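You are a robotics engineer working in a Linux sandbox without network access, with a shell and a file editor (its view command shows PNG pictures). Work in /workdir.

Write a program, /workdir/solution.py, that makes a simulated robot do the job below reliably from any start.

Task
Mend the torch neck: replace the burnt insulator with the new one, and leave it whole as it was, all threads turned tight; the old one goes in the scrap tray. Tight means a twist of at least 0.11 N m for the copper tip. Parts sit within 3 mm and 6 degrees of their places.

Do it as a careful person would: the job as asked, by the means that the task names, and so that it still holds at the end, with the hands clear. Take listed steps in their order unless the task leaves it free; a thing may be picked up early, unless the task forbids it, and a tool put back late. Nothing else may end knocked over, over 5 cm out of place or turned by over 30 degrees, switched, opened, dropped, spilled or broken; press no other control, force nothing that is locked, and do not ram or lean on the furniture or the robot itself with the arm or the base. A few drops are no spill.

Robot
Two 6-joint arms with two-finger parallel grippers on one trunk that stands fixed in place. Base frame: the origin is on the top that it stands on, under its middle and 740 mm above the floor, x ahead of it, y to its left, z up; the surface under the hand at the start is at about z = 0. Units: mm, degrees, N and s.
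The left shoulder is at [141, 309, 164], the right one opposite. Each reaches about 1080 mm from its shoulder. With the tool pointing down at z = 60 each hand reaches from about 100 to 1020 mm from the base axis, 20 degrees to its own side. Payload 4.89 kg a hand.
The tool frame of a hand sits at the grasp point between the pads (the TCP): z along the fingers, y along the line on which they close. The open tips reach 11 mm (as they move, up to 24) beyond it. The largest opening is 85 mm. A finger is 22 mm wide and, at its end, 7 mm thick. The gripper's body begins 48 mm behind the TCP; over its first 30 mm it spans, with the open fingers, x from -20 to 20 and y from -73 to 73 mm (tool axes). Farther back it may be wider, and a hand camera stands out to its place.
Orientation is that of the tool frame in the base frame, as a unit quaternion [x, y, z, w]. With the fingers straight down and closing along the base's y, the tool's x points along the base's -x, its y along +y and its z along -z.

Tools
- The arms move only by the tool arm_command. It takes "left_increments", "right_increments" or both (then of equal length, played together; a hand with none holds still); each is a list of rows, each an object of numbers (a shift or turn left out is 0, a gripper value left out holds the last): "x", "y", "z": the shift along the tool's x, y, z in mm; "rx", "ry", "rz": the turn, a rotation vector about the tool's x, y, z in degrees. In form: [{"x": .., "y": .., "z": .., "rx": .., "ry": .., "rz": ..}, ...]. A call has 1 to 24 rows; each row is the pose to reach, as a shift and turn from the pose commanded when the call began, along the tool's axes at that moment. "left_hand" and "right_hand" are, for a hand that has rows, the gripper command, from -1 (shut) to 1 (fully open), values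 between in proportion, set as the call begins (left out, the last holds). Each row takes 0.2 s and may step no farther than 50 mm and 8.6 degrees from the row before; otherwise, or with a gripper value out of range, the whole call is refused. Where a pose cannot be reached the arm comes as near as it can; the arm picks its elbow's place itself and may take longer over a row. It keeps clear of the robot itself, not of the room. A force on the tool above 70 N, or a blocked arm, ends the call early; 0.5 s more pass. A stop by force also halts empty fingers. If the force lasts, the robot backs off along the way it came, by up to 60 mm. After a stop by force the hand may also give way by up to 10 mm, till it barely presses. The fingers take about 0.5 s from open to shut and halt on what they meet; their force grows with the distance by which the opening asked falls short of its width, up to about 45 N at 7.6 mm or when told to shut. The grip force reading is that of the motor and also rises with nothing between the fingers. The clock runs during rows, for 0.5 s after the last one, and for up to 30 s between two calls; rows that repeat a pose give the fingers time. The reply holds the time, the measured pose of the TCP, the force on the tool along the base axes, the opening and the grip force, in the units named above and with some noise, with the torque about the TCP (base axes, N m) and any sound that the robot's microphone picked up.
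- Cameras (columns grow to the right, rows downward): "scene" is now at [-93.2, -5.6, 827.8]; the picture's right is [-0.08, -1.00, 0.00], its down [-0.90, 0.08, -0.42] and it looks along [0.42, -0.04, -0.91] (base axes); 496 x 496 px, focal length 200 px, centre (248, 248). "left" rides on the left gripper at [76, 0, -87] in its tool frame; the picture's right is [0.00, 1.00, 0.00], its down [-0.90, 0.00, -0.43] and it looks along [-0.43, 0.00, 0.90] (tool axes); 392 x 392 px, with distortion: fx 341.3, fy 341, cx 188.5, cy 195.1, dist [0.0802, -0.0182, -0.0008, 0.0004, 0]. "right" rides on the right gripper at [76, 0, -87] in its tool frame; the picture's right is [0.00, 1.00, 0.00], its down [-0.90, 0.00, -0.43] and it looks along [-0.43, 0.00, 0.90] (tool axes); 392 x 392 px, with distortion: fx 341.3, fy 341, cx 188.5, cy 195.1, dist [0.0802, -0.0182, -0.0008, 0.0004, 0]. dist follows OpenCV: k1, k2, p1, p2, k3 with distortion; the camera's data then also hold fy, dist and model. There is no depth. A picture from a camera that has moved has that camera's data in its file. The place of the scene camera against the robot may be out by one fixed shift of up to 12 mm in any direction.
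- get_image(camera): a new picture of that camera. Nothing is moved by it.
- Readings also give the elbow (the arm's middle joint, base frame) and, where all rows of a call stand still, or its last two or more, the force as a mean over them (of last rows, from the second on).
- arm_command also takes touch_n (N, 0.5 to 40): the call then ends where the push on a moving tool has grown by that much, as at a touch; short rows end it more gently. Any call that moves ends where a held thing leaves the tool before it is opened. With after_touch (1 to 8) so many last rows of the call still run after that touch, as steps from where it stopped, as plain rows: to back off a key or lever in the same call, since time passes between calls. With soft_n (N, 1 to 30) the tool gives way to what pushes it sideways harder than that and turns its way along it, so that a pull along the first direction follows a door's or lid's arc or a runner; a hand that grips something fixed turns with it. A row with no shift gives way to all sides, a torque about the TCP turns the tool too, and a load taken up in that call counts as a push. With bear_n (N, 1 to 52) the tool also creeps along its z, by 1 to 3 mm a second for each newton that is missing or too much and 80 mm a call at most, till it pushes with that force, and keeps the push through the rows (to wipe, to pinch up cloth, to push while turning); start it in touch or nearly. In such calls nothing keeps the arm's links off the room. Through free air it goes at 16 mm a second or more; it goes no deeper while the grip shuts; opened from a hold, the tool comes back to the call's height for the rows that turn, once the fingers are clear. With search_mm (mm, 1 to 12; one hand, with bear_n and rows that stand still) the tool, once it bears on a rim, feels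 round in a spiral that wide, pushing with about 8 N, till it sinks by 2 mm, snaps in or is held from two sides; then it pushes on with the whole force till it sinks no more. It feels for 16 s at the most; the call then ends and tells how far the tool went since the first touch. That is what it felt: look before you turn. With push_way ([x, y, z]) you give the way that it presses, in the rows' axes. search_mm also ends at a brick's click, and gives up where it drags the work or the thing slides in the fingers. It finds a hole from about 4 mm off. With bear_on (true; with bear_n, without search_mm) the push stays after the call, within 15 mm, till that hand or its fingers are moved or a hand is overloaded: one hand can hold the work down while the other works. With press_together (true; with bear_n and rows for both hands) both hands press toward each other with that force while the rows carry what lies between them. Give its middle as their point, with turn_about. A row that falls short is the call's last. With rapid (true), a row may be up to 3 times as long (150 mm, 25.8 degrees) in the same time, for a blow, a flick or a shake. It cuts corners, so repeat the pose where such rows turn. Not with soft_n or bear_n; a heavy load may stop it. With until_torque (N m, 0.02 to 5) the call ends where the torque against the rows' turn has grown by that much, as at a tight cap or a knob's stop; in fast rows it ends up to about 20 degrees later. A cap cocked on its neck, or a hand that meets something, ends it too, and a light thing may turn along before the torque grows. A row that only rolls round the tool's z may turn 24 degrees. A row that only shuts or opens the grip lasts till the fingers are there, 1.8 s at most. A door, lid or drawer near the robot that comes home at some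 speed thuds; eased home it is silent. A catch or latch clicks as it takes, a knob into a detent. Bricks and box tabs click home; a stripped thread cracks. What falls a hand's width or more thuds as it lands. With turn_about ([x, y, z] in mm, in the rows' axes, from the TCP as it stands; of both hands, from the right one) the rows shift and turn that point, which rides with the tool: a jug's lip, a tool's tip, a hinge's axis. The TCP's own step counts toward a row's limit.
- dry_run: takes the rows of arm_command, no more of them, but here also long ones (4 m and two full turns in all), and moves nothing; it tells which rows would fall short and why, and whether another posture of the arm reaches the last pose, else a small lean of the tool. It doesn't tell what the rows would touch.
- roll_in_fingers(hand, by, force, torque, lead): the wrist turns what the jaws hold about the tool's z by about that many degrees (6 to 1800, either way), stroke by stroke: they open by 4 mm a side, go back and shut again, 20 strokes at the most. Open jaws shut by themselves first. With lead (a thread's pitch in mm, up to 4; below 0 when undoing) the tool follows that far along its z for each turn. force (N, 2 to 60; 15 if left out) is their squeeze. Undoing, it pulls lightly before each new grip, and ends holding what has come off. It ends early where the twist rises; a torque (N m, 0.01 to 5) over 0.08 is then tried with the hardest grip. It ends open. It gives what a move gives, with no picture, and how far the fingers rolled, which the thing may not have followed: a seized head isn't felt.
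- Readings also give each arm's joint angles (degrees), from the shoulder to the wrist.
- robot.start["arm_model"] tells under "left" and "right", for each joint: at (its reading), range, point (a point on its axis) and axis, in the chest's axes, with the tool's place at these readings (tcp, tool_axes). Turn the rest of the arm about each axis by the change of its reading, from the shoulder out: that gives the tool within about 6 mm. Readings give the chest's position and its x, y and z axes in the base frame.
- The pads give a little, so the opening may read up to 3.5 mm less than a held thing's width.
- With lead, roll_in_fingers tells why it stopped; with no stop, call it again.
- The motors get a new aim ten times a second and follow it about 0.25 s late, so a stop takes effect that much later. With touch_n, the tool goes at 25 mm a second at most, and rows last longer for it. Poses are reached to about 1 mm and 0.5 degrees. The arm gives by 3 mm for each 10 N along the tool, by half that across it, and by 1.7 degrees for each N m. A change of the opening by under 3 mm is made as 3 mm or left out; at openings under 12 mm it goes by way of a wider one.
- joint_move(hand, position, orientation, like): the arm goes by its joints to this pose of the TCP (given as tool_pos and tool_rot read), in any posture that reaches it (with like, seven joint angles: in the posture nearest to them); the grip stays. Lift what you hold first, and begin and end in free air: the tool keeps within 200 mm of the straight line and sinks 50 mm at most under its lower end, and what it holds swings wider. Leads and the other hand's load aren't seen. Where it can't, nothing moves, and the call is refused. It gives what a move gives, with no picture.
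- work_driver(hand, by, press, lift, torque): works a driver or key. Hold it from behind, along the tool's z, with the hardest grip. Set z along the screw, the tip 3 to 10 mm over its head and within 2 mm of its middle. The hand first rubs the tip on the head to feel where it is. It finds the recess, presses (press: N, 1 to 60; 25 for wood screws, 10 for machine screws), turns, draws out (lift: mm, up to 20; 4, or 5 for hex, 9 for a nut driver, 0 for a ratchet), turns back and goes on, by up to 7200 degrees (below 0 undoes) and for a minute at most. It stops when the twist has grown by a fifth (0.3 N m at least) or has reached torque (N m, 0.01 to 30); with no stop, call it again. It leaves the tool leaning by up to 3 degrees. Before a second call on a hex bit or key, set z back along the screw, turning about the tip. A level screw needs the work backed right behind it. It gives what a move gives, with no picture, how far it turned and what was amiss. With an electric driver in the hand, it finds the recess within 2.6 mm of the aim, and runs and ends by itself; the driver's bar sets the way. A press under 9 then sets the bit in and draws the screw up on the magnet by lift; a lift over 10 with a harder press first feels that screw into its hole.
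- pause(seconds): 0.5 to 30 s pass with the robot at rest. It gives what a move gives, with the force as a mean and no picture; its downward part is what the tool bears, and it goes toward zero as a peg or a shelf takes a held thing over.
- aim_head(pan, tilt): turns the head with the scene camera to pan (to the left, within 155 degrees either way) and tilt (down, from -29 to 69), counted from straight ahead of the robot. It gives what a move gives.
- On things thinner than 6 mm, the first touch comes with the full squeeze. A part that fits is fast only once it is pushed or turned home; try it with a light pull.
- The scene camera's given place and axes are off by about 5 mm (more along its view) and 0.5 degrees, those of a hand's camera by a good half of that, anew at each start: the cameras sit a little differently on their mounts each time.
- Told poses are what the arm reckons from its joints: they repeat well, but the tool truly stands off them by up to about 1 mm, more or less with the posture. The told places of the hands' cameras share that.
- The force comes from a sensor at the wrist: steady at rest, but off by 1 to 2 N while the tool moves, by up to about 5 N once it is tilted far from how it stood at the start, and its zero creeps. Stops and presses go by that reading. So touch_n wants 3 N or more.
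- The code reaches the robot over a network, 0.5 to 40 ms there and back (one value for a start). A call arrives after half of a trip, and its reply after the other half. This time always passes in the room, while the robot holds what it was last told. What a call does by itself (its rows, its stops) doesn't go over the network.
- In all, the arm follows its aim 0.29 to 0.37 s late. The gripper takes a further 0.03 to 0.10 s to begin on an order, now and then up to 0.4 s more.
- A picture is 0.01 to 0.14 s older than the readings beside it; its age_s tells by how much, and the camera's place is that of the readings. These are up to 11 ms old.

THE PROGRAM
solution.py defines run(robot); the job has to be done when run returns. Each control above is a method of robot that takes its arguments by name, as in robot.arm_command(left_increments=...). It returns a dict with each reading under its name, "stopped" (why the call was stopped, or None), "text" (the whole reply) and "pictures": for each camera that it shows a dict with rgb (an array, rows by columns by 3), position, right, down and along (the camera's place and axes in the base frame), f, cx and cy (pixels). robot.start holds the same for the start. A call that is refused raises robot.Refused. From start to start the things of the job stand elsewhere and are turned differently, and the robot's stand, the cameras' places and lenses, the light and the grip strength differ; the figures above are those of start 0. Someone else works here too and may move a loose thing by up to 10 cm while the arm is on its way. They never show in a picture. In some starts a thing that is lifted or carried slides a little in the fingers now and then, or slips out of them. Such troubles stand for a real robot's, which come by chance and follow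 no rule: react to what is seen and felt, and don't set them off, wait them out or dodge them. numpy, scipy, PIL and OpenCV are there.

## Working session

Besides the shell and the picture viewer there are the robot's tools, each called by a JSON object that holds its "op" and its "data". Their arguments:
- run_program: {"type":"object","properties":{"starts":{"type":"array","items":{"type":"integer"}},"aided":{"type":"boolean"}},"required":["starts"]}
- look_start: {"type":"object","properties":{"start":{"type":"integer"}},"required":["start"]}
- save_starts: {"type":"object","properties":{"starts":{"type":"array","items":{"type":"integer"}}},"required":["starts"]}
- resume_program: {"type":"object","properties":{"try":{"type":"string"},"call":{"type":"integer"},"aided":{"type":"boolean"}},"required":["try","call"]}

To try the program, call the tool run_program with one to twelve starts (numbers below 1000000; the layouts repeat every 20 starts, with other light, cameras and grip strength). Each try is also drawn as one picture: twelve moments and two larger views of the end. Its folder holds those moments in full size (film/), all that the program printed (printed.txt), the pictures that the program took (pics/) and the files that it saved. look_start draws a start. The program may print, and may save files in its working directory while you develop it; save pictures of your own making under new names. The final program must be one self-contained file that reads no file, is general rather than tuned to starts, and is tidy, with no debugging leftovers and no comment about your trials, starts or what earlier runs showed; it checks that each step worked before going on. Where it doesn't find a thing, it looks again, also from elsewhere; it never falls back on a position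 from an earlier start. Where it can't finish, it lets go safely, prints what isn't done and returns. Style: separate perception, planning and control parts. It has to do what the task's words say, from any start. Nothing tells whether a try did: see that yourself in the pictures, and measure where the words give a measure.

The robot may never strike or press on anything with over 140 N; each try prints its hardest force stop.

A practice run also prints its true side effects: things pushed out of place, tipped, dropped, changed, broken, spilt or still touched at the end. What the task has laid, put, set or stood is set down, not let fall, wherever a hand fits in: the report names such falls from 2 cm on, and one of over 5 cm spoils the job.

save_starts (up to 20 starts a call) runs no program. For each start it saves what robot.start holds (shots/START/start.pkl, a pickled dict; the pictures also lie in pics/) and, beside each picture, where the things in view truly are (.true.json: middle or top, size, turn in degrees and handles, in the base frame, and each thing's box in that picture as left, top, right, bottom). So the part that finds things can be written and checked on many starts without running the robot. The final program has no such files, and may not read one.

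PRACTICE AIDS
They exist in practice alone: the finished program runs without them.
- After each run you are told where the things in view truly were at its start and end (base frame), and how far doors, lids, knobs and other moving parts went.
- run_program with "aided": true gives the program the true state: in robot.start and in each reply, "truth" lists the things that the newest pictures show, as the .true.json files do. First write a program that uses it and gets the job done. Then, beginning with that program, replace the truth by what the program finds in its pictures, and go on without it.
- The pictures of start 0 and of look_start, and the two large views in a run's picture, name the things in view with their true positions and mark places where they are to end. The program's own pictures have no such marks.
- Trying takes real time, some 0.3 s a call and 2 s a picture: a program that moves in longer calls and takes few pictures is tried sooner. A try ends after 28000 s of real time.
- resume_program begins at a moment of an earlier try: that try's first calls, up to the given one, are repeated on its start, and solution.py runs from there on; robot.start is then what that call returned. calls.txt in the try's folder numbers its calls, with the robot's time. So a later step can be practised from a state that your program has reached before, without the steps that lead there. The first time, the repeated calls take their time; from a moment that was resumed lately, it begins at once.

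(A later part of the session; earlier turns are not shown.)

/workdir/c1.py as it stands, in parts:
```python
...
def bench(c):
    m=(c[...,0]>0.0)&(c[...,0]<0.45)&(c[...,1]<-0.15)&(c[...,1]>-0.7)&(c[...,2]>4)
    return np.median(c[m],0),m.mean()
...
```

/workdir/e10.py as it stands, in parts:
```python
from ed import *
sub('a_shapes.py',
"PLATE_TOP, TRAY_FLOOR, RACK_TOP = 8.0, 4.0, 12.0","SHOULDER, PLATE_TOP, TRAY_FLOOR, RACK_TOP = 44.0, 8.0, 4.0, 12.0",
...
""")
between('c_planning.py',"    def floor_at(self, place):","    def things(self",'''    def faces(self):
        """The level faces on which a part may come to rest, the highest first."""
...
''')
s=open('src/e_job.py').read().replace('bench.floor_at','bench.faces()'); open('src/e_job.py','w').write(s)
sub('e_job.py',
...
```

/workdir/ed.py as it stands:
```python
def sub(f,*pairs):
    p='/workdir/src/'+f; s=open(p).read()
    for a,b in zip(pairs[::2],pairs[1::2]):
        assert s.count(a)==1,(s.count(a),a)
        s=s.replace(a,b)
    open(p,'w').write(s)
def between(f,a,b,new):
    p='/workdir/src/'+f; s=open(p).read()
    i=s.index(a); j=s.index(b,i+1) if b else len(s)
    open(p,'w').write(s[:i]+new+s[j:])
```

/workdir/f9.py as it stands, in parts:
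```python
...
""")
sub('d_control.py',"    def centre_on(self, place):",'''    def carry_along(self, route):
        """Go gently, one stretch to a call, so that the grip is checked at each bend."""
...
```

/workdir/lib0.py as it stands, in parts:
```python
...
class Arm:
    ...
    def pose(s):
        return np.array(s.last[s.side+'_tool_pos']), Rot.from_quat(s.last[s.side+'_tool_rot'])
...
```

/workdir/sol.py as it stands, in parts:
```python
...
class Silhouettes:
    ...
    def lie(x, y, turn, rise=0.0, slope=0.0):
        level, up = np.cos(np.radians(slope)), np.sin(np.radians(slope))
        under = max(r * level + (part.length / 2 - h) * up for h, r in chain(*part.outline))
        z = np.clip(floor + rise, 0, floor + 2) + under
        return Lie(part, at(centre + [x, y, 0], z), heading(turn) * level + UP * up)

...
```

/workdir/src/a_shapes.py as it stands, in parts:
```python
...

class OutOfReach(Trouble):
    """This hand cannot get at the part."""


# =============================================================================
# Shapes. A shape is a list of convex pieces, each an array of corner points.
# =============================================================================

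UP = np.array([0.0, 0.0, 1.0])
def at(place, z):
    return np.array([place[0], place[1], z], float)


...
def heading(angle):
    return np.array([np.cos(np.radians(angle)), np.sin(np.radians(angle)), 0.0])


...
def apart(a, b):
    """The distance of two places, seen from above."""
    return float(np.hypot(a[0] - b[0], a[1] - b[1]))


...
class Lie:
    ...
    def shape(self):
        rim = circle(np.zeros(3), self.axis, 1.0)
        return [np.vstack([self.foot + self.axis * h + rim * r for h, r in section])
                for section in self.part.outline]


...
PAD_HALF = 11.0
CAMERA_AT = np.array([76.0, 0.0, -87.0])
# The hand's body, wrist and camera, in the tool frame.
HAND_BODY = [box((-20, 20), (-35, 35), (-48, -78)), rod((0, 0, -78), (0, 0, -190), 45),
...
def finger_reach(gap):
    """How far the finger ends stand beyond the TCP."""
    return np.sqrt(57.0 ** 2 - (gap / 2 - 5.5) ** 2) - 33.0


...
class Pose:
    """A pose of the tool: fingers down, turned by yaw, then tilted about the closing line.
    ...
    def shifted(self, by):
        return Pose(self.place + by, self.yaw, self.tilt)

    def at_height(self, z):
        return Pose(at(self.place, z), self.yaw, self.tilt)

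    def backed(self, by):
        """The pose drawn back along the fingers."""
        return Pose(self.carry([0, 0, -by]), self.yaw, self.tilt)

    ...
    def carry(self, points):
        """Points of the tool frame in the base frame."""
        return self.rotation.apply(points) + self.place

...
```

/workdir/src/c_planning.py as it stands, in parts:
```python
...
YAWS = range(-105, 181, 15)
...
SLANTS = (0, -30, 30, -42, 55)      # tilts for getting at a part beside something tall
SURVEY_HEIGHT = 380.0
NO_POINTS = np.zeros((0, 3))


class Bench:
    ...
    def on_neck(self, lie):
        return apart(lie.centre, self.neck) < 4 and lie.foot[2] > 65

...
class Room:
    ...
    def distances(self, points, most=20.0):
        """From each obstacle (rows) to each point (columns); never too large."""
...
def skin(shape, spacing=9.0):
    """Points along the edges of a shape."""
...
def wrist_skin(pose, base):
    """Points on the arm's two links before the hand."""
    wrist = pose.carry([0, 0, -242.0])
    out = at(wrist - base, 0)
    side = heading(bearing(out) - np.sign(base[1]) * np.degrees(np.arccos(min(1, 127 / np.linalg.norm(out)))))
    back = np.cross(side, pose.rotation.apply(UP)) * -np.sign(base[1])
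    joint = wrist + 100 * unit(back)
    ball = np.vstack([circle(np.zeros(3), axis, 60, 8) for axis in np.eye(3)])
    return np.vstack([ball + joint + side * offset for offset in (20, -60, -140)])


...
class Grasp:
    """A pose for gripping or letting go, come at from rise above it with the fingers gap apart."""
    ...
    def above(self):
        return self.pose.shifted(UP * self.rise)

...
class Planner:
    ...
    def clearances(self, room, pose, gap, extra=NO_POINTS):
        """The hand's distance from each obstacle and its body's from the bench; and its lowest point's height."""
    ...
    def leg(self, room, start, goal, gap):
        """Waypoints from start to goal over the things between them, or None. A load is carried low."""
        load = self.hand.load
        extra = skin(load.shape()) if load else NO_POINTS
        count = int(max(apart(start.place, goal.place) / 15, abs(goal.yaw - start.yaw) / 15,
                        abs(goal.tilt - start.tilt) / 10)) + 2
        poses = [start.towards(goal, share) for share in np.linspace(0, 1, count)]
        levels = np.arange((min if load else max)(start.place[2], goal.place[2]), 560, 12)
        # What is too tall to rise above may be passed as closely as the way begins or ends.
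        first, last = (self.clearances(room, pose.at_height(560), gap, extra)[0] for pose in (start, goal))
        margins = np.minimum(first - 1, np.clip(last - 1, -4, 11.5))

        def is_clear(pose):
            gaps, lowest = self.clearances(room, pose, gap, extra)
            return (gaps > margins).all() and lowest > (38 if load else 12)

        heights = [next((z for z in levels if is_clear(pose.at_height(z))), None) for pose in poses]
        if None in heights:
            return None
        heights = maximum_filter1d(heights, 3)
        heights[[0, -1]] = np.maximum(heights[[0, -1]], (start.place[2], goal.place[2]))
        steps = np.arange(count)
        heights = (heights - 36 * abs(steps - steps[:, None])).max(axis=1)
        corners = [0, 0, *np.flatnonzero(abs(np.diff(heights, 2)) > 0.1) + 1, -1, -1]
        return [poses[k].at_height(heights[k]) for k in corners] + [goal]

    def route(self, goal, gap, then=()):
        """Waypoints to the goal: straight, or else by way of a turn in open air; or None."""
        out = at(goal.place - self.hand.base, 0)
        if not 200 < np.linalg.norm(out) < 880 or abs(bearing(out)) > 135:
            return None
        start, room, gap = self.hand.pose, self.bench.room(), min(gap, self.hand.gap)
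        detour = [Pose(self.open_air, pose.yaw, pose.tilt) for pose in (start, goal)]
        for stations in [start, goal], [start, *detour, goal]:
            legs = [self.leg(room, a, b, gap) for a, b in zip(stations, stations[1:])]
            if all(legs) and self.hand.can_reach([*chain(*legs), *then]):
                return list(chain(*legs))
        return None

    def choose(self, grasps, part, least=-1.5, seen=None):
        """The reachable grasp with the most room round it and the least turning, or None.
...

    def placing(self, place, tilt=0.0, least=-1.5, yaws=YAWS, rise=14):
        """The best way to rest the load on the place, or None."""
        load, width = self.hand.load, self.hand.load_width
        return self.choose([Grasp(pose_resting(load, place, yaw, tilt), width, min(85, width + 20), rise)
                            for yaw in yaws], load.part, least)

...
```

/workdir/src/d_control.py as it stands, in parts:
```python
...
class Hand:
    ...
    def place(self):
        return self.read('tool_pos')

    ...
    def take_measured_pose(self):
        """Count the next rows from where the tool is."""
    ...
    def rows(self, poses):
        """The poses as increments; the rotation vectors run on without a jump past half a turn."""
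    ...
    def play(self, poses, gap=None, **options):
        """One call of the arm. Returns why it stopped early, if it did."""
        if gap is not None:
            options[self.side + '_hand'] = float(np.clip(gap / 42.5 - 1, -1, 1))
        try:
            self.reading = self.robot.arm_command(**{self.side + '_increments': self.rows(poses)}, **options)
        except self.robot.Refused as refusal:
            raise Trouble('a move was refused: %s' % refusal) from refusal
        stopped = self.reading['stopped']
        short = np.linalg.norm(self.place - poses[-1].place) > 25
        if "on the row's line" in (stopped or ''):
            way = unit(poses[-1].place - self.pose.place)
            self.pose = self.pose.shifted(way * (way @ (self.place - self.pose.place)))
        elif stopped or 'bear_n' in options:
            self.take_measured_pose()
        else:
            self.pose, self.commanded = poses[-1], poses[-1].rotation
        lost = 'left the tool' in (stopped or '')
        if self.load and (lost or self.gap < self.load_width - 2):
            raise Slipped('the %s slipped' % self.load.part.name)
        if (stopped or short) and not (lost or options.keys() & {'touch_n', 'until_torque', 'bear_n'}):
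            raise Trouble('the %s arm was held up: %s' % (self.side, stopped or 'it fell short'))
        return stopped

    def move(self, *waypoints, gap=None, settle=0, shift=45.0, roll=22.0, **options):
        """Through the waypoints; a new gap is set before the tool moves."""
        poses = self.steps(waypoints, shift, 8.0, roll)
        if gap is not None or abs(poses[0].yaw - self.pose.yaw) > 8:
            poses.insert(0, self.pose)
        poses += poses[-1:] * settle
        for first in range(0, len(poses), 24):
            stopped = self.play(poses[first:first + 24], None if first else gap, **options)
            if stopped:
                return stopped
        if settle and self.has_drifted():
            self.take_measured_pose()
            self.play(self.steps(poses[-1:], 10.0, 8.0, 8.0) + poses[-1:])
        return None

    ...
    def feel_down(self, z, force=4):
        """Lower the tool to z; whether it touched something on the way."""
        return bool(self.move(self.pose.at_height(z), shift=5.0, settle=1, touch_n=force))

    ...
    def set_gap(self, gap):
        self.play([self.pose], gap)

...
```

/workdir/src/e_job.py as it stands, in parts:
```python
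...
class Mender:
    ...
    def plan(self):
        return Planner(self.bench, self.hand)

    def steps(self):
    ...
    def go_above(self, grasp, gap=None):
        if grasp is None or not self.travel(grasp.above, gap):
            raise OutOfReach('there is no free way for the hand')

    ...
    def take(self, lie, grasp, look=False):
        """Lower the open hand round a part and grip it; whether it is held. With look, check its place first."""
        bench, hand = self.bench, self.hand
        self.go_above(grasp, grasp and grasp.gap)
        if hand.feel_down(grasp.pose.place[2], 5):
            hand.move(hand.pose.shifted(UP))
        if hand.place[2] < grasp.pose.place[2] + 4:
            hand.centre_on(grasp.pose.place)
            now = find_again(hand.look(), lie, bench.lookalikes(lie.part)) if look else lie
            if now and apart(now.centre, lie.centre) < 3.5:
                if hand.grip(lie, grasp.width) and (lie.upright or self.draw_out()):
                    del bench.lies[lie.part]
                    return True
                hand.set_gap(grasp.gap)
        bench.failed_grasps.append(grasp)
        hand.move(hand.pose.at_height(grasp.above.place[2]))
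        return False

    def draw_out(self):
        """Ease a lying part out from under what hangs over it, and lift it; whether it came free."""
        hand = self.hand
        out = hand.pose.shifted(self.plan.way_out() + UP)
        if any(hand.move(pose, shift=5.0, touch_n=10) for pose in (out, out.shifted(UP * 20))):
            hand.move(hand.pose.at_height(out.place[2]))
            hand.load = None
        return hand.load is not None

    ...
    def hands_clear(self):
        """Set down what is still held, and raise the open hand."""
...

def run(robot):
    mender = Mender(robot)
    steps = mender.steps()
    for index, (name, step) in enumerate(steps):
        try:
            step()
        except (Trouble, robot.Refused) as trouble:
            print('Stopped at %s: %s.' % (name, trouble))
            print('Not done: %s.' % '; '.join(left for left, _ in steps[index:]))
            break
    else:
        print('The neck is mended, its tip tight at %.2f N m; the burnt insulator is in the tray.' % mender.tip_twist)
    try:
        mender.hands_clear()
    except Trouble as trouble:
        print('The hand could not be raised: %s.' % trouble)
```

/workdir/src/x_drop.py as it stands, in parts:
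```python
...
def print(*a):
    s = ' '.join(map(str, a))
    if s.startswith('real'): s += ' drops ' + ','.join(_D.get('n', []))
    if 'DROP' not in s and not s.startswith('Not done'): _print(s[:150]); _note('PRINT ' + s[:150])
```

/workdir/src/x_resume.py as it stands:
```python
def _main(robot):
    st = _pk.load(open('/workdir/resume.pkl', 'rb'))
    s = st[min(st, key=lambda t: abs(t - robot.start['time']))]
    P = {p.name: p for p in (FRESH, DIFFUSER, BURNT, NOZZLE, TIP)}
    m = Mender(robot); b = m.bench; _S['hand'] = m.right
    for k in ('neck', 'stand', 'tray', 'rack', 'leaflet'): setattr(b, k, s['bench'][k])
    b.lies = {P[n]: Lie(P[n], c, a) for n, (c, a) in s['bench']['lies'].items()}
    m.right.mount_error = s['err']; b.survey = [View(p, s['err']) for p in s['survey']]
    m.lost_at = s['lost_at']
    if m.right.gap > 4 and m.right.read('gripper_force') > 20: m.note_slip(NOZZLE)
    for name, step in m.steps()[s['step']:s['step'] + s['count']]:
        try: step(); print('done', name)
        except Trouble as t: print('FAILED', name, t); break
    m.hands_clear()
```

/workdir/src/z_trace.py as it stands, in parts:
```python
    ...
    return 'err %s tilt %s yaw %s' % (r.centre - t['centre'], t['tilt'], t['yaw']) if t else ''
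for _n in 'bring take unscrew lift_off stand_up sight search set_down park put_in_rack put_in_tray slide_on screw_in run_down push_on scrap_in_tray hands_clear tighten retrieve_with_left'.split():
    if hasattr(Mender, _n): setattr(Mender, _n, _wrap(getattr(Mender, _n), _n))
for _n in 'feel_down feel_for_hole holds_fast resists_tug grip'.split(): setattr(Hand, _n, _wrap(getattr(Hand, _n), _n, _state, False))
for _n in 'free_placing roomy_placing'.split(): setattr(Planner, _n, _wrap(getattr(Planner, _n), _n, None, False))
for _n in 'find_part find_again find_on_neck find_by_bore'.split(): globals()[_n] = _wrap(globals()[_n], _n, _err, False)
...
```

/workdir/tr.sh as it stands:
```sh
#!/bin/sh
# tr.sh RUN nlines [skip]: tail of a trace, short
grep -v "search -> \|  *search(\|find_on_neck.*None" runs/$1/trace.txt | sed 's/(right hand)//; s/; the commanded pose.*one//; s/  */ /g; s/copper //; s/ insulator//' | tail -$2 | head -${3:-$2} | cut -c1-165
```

```bash
cd /workdir; grep -l "blocked" runs/*/trace.txt runs/*/printed.txt; grep -h "blocked" runs/*/trace.txt | cut -c1-330 | head -5; cat > e11.py <<'E'
from ed import *
sub('a_shapes.py','''class OutOfReach(Trouble):
    """This hand cannot get at the part."""
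''','''class OutOfReach(Trouble):
    """This hand cannot get at the part."""


class Blocked(Exception):
    """An arm's links have met something, so that no further move is safe."""
''',
"""CAMERA_AT = np.array([76.0, 0.0, -87.0])
""","""CAMERA_AT, WRIST_AT = np.array([76.0, 0.0, -87.0]), np.array([0.0, 0.0, -242.0])
""")
sub('c_planning.py',"wrist = pose.carry([0, 0, -242.0])","wrist = pose.carry(WRIST_AT)",
"""SURVEY_HEIGHT = 380.0
""","""SURVEY_HEIGHT = 380.0
WRIST_KEEPS = 190.0                 # nearer to its base's axis the arm may flip to another posture
""",
"""        levels = np.arange((min if""","""        if min(apart(pose.carry(WRIST_AT), self.hand.base) for pose in poses) < WRIST_KEEPS:
            return None
        levels = np.arange((min if""",
'"""Waypoints to the goal: straight, or else by way of a turn in open air; or None."""','"""Waypoints to the goal: straight, or by way of a turn in open air, or round the arm\'s base; or None."""',
"if not 200 < np.linalg.norm(out) < 880 or","if np.linalg.norm(out) > 880 or",
"""        for stations in [start, goal], [start, *detour, goal]:
""","""        front = Pose(self.hand.base + [400, 0, 460], (start.yaw + goal.yaw) / 2)
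        for stations in [start, goal], [start, *detour, goal], [start, front, goal]:
""",
"""    def placing(self, place""",'''    def nudging(self, lie):
        """Where shut fingers can press on a wedged part, and a shift that rolls it to more room; or (None, None)."""
        room, points = self.bench.room(lie.part), skin(lie.shape(), 5.0) + UP * 2
        shifts = sorted((heading(angle) * 20 for angle in range(0, 360, 30)),
                        key=lambda shift: -sum(room.distances(points + shift * share, 15).min(axis=1).sum()
                                               for share in (0.3, 0.6, 1)))
        spots = [at(lie.centre + lie.axis * lie.part.length * share, points[:, 2].max()) for share in (0, -0.25, 0.25)]
        presses = [Grasp(Pose(spot, yaw, tilt).backed(finger_reach(0)), 0, 0, 20, 100 * rank + 5 * abs(tilt))
                   for (rank, spot), yaw, tilt in product(enumerate(spots), YAWS, SLANTS[:3])]
        for shift in shifts[:4]:
            free = [press for press in presses if self.clearances(room, press.pose.shifted(shift), 0)[0].min() > 0]
            press = self.choose(free, lie.part)
            if press:
                return press, shift
        return None, None

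    def placing(self, place''')
sub('d_control.py',"""        stopped = self.reading['stopped']
""","""        stopped = self.reading['stopped']
        if 'arm was blocked' in (stopped or ''):
            self.back_off([self.pose] + poses)
            raise Blocked('the %s arm has met something' % self.side)
""",
"""    def move(self, *waypoints""",'''    def back_off(self, poses):
        """Return along as many of the poses as the tool has passed."""
        self.take_measured_pose()
        passed = np.argmin([np.linalg.norm(pose.place - self.place) for pose in poses])
        way = self.steps(poses[:max(passed, 1)][::-1], 45.0, 8.0, 8.0)
        self.reading = self.robot.arm_command(**{self.side + '_increments': self.rows(way[:24])})

    def move(self, *waypoints''')
sub('e_job.py',"""        self.go_above(grasp, grasp and grasp.gap)
""","""        if grasp is None and not bench.on_neck(lie):
            self.nudge(lie)
            return False
        self.go_above(grasp, grasp and grasp.gap)
""",
"""    def draw_out(self):""",'''    def nudge(self, lie):
        """Press lightly on a part that the fingers cannot get round, and roll it to where there is more room."""
        hand = self.hand
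        hand.set_gap(0)
        press, shift = self.plan.nudging(lie)
        self.go_above(press)
        hand.feel_down(press.pose.place[2] - 10, 3)
        hand.move(hand.pose.shifted(shift), shift=4.0, touch_n=8)
        hand.move(hand.pose.at_height(press.above.place[2] + 20))

    def draw_out(self):''')
between('e_job.py',"def run(robot):",None,'''def run(robot):
    mender = Mender(robot)
    for index, (name, step) in enumerate(mender.steps()):
        try:
            step()
        except (Trouble, Blocked, robot.Refused) as trouble:
            print('Stopped at %s: %s.' % (name, trouble))
            print('Not done: %s.' % '; '.join(left for left, _ in mender.steps()[index:]))
            if isinstance(trouble, Blocked):
                return
            break
    else:
        print('The neck is mended, its tip tight at %.2f N m; the burnt insulator is in the tray.' % mender.tip_twist)
    try:
        mender.hands_clear()
    except (Trouble, Blocked) as trouble:
        print('The hand could not be raised: %s.' % trouble)
''')
E
python3 e11.py; sed -i "s/tighten retrieve_with_left'/tighten retrieve_with_left nudge'/; s/'free_placing roomy_placing'/'free_placing roomy_placing nudging'/" src/z_trace.py; python3 mkres.py 062_start54:54.5:1 062_start59:173.5:1 062_start53:472.9:1;  ./build.sh src/z_trace.py src/x_resume.py
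```

```text
runs/062_start54/trace.txt
runs/062_start54/printed.txt
  85.5    TROUBLE the left arm was held up: stopped in row 5 (left hand): the arm was blocked (upper arm on something outside); the commanded pose is now the measured one
  85.5    !! the left upper arm leant on something, up to 59 N | hardest press of base, trunk or arm so far: 59 N | stops so far: 1 | stopped in row 5 (left hand): the arm was blocked (upper arm on something outsi <[368.3 112.2 357.3] y45 t0> Tz -0.04
  85.5   PRINT The left hand gives up, since the left arm was held up: stopped in row 5 (left hand): the arm was blocked (upper arm on something outside); the comman
  88.0    TROUBLE the left arm was held up: stopped in row 6 (left hand): the arm was blocked (upper arm on something outside); the commanded pose is now the measured one
  88.0    !! the left upper arm leant on something, up to 38 N | hardest press of base, trunk or arm so far: 59 N | stops so far: 2 | stopped in row 6 (left hand): the arm was blocked (upper arm on something outsi <[330.  106.1 365.3] y45 t0> Tz -0.01
062_start54 call 39 step 1 ['burnt insulator', 'gas diffuser', 'copper tip', 'new insulator']
062_start59 call 104 step 2 ['burnt insulator', 'gas diffuser', 'new insulator', 'copper nozzle']
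062_start53 call 326 step 8 ['burnt insulator', 'new insulator', 'gas diffuser', 'copper tip']
1765 sol.py
```

```bash
cd /workdir; python3 - <<'E'
from ed import *
sub('e_job.py',"""            if isinstance(trouble, Blocked):
                return
""","")
sub('a_shapes.py',"so that no further move is safe","which ends the job")
sub('c_planning.py',"""        if min(apart(pose.carry(WRIST_AT), self.hand.base) for pose in poses) < WRIST_KEEPS:
""","""        spans = [apart(pose.carry(WRIST_AT), self.hand.base) for pose in poses]
        if min(spans) < min(WRIST_KEEPS, spans[0] - 1):
""")
E
./build.sh src/z_trace.py src/x_resume.py
```

```text
1764 sol.py
```

{"op": "resume_program", "data": {"try": "062_start54", "call": 39, "aided": true}}

```text
start 54: the program ran to its end; ended at 868 s after 626 calls; force stops 0; side effects: none; picture: runs/063_start54/film.png
truly, at the start (base frame, mm): new insulator middle [282.0, -158.0, 8.0], turned -112.0 degrees; copper nozzle middle [305.0, 145.0, 109.0], turned -90.0 degrees; neck scrap top [398.0, 20.0, 4.0], turned -17.0 degrees; leaflet middle [545.0, 378.0, 133.0], turned -92.0 degrees; scrap tray middle [398.0, 20.0, 14.0], turned -17.0 degrees; ball valve lever middle [526.0, -298.0, 48.0], turned to 0.0 degrees (shut 90.0, open 0.0)
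truly, at the end (base frame, mm): new insulator middle [282.0, -158.0, 8.0], turned -112.0 degrees; gas diffuser middle [305.0, 145.0, 99.0], turned -90.0 degrees; copper tip middle [305.0, 145.0, 121.0], turned -90.0 degrees; copper nozzle middle [366.0, 114.0, 17.0], turned 48.0 degrees; burnt insulator middle [305.0, 145.0, 82.0], turned -90.0 degrees; neck scrap top [396.0, 17.0, 4.0], turned -15.0 degrees; scrap tray middle [396.0, 17.0, 14.0], turned -15.0 degrees; ball valve lever middle [526.0, -298.0, 48.0], turned to 0.0 degrees (shut 90.0, open 0.0); ball valve middle [520.0, -285.0, 22.0], turned -65.0 degrees
truly, parts that move: ball valve lever turns from 90 (shut) to 0 (open) degrees: 0 at the start, 0 to 0 on the way, 0 at the end
Trying again, since the copper nozzle could not be picked up.
The left hand gives up, since the copper nozzle could not be picked up.
Trying again, since the copper nozzle could not be picked up.
The left hand gives up, since the copper nozzle could not be picked up.
FAILED taking off the nozzle the copper nozzle could not be picked up
real 823 sim 868
```

{"op": "resume_program", "data": {"try": "062_start59", "call": 104, "aided": true}}

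```text
start 59: the program ran to its end; ended at 377 s after 114 calls; force stops 0; side effects: none; picture: runs/064_start59/film.png
truly, at the start (base frame, mm): copper nozzle middle [305.0, 95.0, 109.0], turned -90.0 degrees; neck scrap top [476.0, -116.0, 4.0], turned -82.0 degrees; leaflet middle [546.0, 224.0, 133.0], turned -79.0 degrees; scrap tray middle [476.0, -116.0, 14.0], turned -82.0 degrees; ball valve lever middle [526.0, -349.0, 48.0], turned to 0.0 degrees (shut 90.0, open 0.0); ball valve middle [520.0, -335.0, 22.0], turned -65.0 degrees
truly, at the end (base frame, mm): new insulator middle [326.0, -161.0, 8.0], turned -157.0 degrees; copper tip middle [442.0, 65.0, 8.0], turned -105.0 degrees; copper nozzle middle [299.0, -20.0, 35.0], turned -90.0 degrees; neck scrap top [476.0, -116.0, 4.0], turned -82.0 degrees; scrap tray middle [476.0, -116.0, 14.0], turned -82.0 degrees; ball valve lever middle [526.0, -349.0, 48.0], turned to 0.0 degrees (shut 90.0, open 0.0); ball valve middle [520.0, -335.0, 22.0], turned -65.0 degrees
truly, parts that move: ball valve lever turns from 90 (shut) to 0 (open) degrees: 0 at the start, 0 to 0 on the way, 0 at the end
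Trying again, since there is no free way for the hand.
The left hand gives up, since there is no free way for the hand.
Trying again, since there is no free way for the hand.
The left hand gives up, since there is no free way for the hand.
FAILED unscrewing the tip there is no free way for the hand
real 190 sim 377
```

{"op": "resume_program", "data": {"try": "062_start53", "call": 326, "aided": true}}

```text
start 53: the program ran to its end; ended at 2050 s after 1102 calls; force stops 0; side effects: none; picture: runs/065_start53/film.png
truly, at the start (base frame, mm): new insulator middle [160.0, 57.0, 8.0], turned -85.0 degrees; copper nozzle middle [305.0, 145.0, 109.0], turned -90.0 degrees; neck scrap top [335.0, -96.0, 4.0], turned 78.0 degrees; leaflet middle [562.0, 268.0, 133.0], turned -76.0 degrees; scrap tray middle [335.0, -96.0, 14.0], turned 78.0 degrees; ball valve lever middle [526.0, -299.0, 48.0], turned to 0.0 degrees (shut 90.0, open 0.0); ball valve middle [520.0, -285.0, 22.0], turned -65.0 degrees
truly, at the end (base frame, mm): copper nozzle middle [305.0, 145.0, 109.0], turned -105.0 degrees; burnt insulator middle [334.0, -98.0, 12.0], turned -90.0 degrees; neck scrap top [335.0, -96.0, 4.0], turned 78.0 degrees; scrap tray middle [335.0, -96.0, 14.0], turned 78.0 degrees; ball valve lever middle [526.0, -299.0, 48.0], turned to 0.0 degrees (shut 90.0, open 0.0); ball valve middle [520.0, -285.0, 22.0], turned -65.0 degrees
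truly, parts that move: ball valve lever turns from 90 (shut) to 0 (open) degrees: 0 at the start, 0 to 0 on the way, 0 at the end
Trying again, since the copper nozzle could not be picked up.
The left hand gives up, since the copper nozzle was not found within reach.
Trying again, since the copper nozzle could not be picked up.
The left hand gives up, since the copper nozzle was not found within reach.
done pushing the nozzle on
real 1533 sim 2050
```

```bash
cd /workdir; ./tr.sh 063_start54 1000 48 | grep -v "look #\|find_part\|stand_up"; echo; ./tr.sh 065_start53 2000 | grep "sight -> <nozzle\|nudg\|take(\|feel_down" | head -30;  echo; grep "nudging" runs/064_start59/trace.txt | head -2
```

```text
 54.5 bring(nozzle)
 54.5 sight(nozzle)
 66.7 sight -> <nozzle [363. 115.6 14. ] lying -14 slope 0> 
 66.7 take(<nozzle [363. 115.6 14. ] lying -14 slope 0>,G<[358.4 97.2 24.8] y-104 t0> w70 g79)
 79.4 feel_down(24.77,5) -> False at [358.4 96.6 24.6] F [ 0.3 -0.6 1. ] Tz 0.00 gap 79.2 gf 0
 82.3 grip(<nozzle [363. 115.6 14. ] lying -14 slope 0>,70) -> False at [343.2 95.2 31. ] F [-46.9 -17.2 25.1] Tz -0.64 gap 33.2 gf 46
 84.3 take -> False 
 84.3 sight(nozzle)
 92.4 sight -> <nozzle [366.4 114. 18.2] lying -6 slope -12> 
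 92.4 take(<nozzle [366.4 114. 18.2] lying -6 slope -12>,G<[364.3 95.2 29. ] y84 t0> w70 g79)
stopped in row 9 : the force on the tool changed by as much as was asked; the commanded pose now lies on the row's line, as far along as the tool got
 100.5 !! stopped in row 9 : the force on the tool changed by as much as was asked; the commanded pose now lies on the row's line, as far along as the tool got <[364
 100.5 feel_down(28.97,5) -> True at [363.7 95.5 46.4] F [-2.5 -1. 0.4] Tz 0.01 gap 79.2 gf 0
 102.2 take -> False 
 102.2 sight(nozzle)
 110.2 sight -> <nozzle [366.3 114. 17.7] lying -7 slope -11> 
 110.2 take(<nozzle [366.3 114. 17.7] lying -7 slope -11>,G<[364. 95.1 28.5] y-97 t0> w70 g79)
 117.6 feel_down(28.52,5) -> True at [363.8 95.2 47.7] F [-0.5 -0.9 0.5] Tz 0.00 gap 79.2 gf 0
 119.3 take -> False 
 119.3 sight(nozzle)
 127.2 sight -> <nozzle [366.6 114. 17. ] lying -7 slope -10> 
 127.2 take(<nozzle [366.6 114. 17. ] lying -7 slope -10>,G<[364.3 95.2 27.8] y83 t0> w70 g79)
 135.0 feel_down(27.80,5) -> True at [364.3 95.5 48.6] F [-0.8 -0.6 0.1] Tz 0.00 gap 79.2 gf 0
 136.7 take -> False 
 136.7 sight(nozzle)
 144.7 sight -> <nozzle [366.3 113.9 17.5] lying -7 slope -11> 

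 564.9 sight -> <nozzle [ 184.1 -425.7 14. ] lying -6 slope 0> 
 564.9 take(<nozzle [ 184.1 -425.7 14. ] lying -6 slope 0>,None)
 564.9 nudge(<nozzle [ 184.1 -425.7 14. ] lying -6 slope 0>)
 568.7 nudging(<nozzle [ 184.1 -425.7 14. ] lying -6 slope 0>) -> (G<[ 213.3 -427.5 50.6] y0 t30> w0 g0,[20. 0. 0.]) 
 584.3 feel_down(40.55,3) -> True at [ 214. -427.9 50.6] F [ 0.1 1.2 -0.5] Tz 0.11 gap 0.0 gf 36
 604.3 sight -> <nozzle [ 181.6 -426.2 14. ] lying -6 slope 0> 
 604.3 take(<nozzle [ 181.6 -426.2 14. ] lying -6 slope 0>,G<[ 226.5 -430.6 29.9] y-6 t30> w28 g37)
 622.6 feel_down(29.90,5) -> False at [ 227.5 -431.3 30.2] F [-0.9 1.1 0.1] Tz 0.11 gap 36.7 gf 0
 645.0 sight -> <nozzle [ 181.1 -426.5 14. ] lying -7 slope 0> 
 645.0 take(<nozzle [ 181.1 -426.5 14. ] lying -7 slope 0>,G<[ 226. -431.9 29.9] y-7 t30> w28 g37)
 663.1 feel_down(29.90,5) -> False at [ 226.7 -432.6 30.1] F [0.2 0.8 0.3] Tz 0.10 gap 37.2 gf 0
 684.3 sight -> <nozzle [ 181.4 -426.4 14. ] lying -7 slope 0> 
 684.3 take(<nozzle [ 181.4 -426.4 14. ] lying -7 slope 0>,G<[ 230.2 -432.1 29.9] y-7 t30> w28 g37)
 702.4 feel_down(29.90,5) -> False at [ 231.3 -432.4 30. ] F [0. 0.6 0.3] Tz 0.09 gap 36.7 gf 0
 725.1 sight -> <nozzle [ 181. -426.3 14. ] lying -7 slope 0> 
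 725.1 take(<nozzle [ 181. -426.3 14. ] lying -7 slope 0>,G<[ 225.9 -431.5 29.9] y-7 t30> w28 g37)
 743.0 feel_down(29.90,5) -> False at [ 226.7 -432.2 30.5] F [-1. 0.7 0.4] Tz 0.08 gap 36.7 gf 0
 766.0 sight -> <nozzle [ 180.6 -426.3 14. ] lying -5 slope 0> 
 766.0 take(<nozzle [ 180.6 -426.3 14. ] lying -5 slope 0>,G<[ 225.6 -430.6 29.9] y-5 t30> w28 g37)
 784.0 feel_down(29.90,5) -> False at [ 226.6 -431.2 29.7] F [0.3 1.3 0.5] Tz 0.11 gap 37.5 gf 0
 806.4 sight -> <nozzle [ 180.4 -425.9 14. ] lying -5 slope 0> 
 806.4 take(<nozzle [ 180.4 -425.9 14. ] lying -5 slope 0>,G<[ 225.4 -429.9 29.9] y-5 t30> w28 g37)
 824.7 feel_down(29.90,5) -> False at [ 226.3 -430.8 30.3] F [-0.1 1.2 0.7] Tz 0.12 gap 37.2 gf 0
 847.4 sight -> <nozzle [ 180.1 -425.7 14. ] lying -5 slope 0> 
 847.4 take(<nozzle [ 180.1 -425.7 14. ] lying -5 slope 0>,G<[ 225.2 -429.4 29.9] y-5 t30> w28 g37)
 865.3 feel_down(29.90,5) -> False at [ 226.1 -430.3 29.9] F [-0.4 1. 1. ] Tz 0.09 gap 36.7 gf 0
1137.7 sight -> <nozzle [ 180.3 -425.8 14. ] lying -5 slope 0> 
1137.7 take(<nozzle [ 180.3 -425.8 14. ] lying -5 slope 0>,G<[ 225.3 -429.5 29.9] y-5 t30> w28 g37)
1156.2 feel_down(29.90,5) -> False at [ 225.9 -430.3 30.4] F [ 0.1 0.6 -0.2] Tz 0.07 gap 37.2 gf 0
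1179.0 sight -> <nozzle [ 180. -425.2 14. ] lying -5 slope 0> 

 243.9     nudging(<tip [442.1  64.5   7. ] lying 164 slope 0>) -> (None,None)  cpu 2.5
 273.7      nudging(<tip [446.   63.2   7. ] lying 165 slope 0>) -> (None,None)  cpu 2.5
```

```bash
cd /workdir && ls && wc -l src/*.py && cat build.sh && ls runs | tail -20
```

```text
aided1.py
build.sh
c1.py
check.py
data.py
dbg.py
e1.py
e10.py
e11.py
e2.py
e3.py
e4.py
e5.py
e6.py
e7.py
e8.py
e9.py
ed.py
ev.py
f1.py
f2.py
f3.py
f4.py
f5.py
f6.py
f7.py
f8.py
f9.py
geo.py
lib0.py
m1.py
m2.py
mk.sh
mkres.py
mont.py
my
pics
resume.pkl
runs
shots
show.py
sol.py
sol_v1.py
sol_v2.py
sol_v3.py
sol_v4.py
sol_v5.py
solution.py
src
start0
t1.py
t10.py
t11.py
t12.py
t13.py
t14.py
t15.py
t16.py
t17.py
t2.py
t3.py
t4.py
t5.py
t6.py
t7.py
t8.py
t9.py
tr.sh
where.py
  254 src/a_shapes.py
  380 src/b_perception.py
  355 src/c_planning.py
  218 src/d_control.py
  557 src/e_job.py
   12 src/x_cmd.py
   26 src/x_drop.py
    9 src/x_dry.py
   13 src/x_left.py
   18 src/x_map.py
   12 src/x_replay.py
   14 src/x_resume.py
   12 src/x_short.py
   20 src/x_tight.py
   14 src/y_exp.py
   73 src/z_trace.py
 1987 total
#!/bin/sh
# build.sh [harness files]
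cd /workdir; cat src/a_*.py src/b_*.py src/c_*.py src/d_*.py src/e_*.py > sol.py; cat sol.py "$@" > solution.py; python3 -c "import solution" && wc -l sol.py
058_start46
058_start47
058_start48
058_start49
059_start45
060_start44
061_start43
062_start50
062_start51
062_start52
062_start53
062_start54
062_start55
062_start56
062_start57
062_start58
062_start59
063_start54
064_start59
065_start53
```

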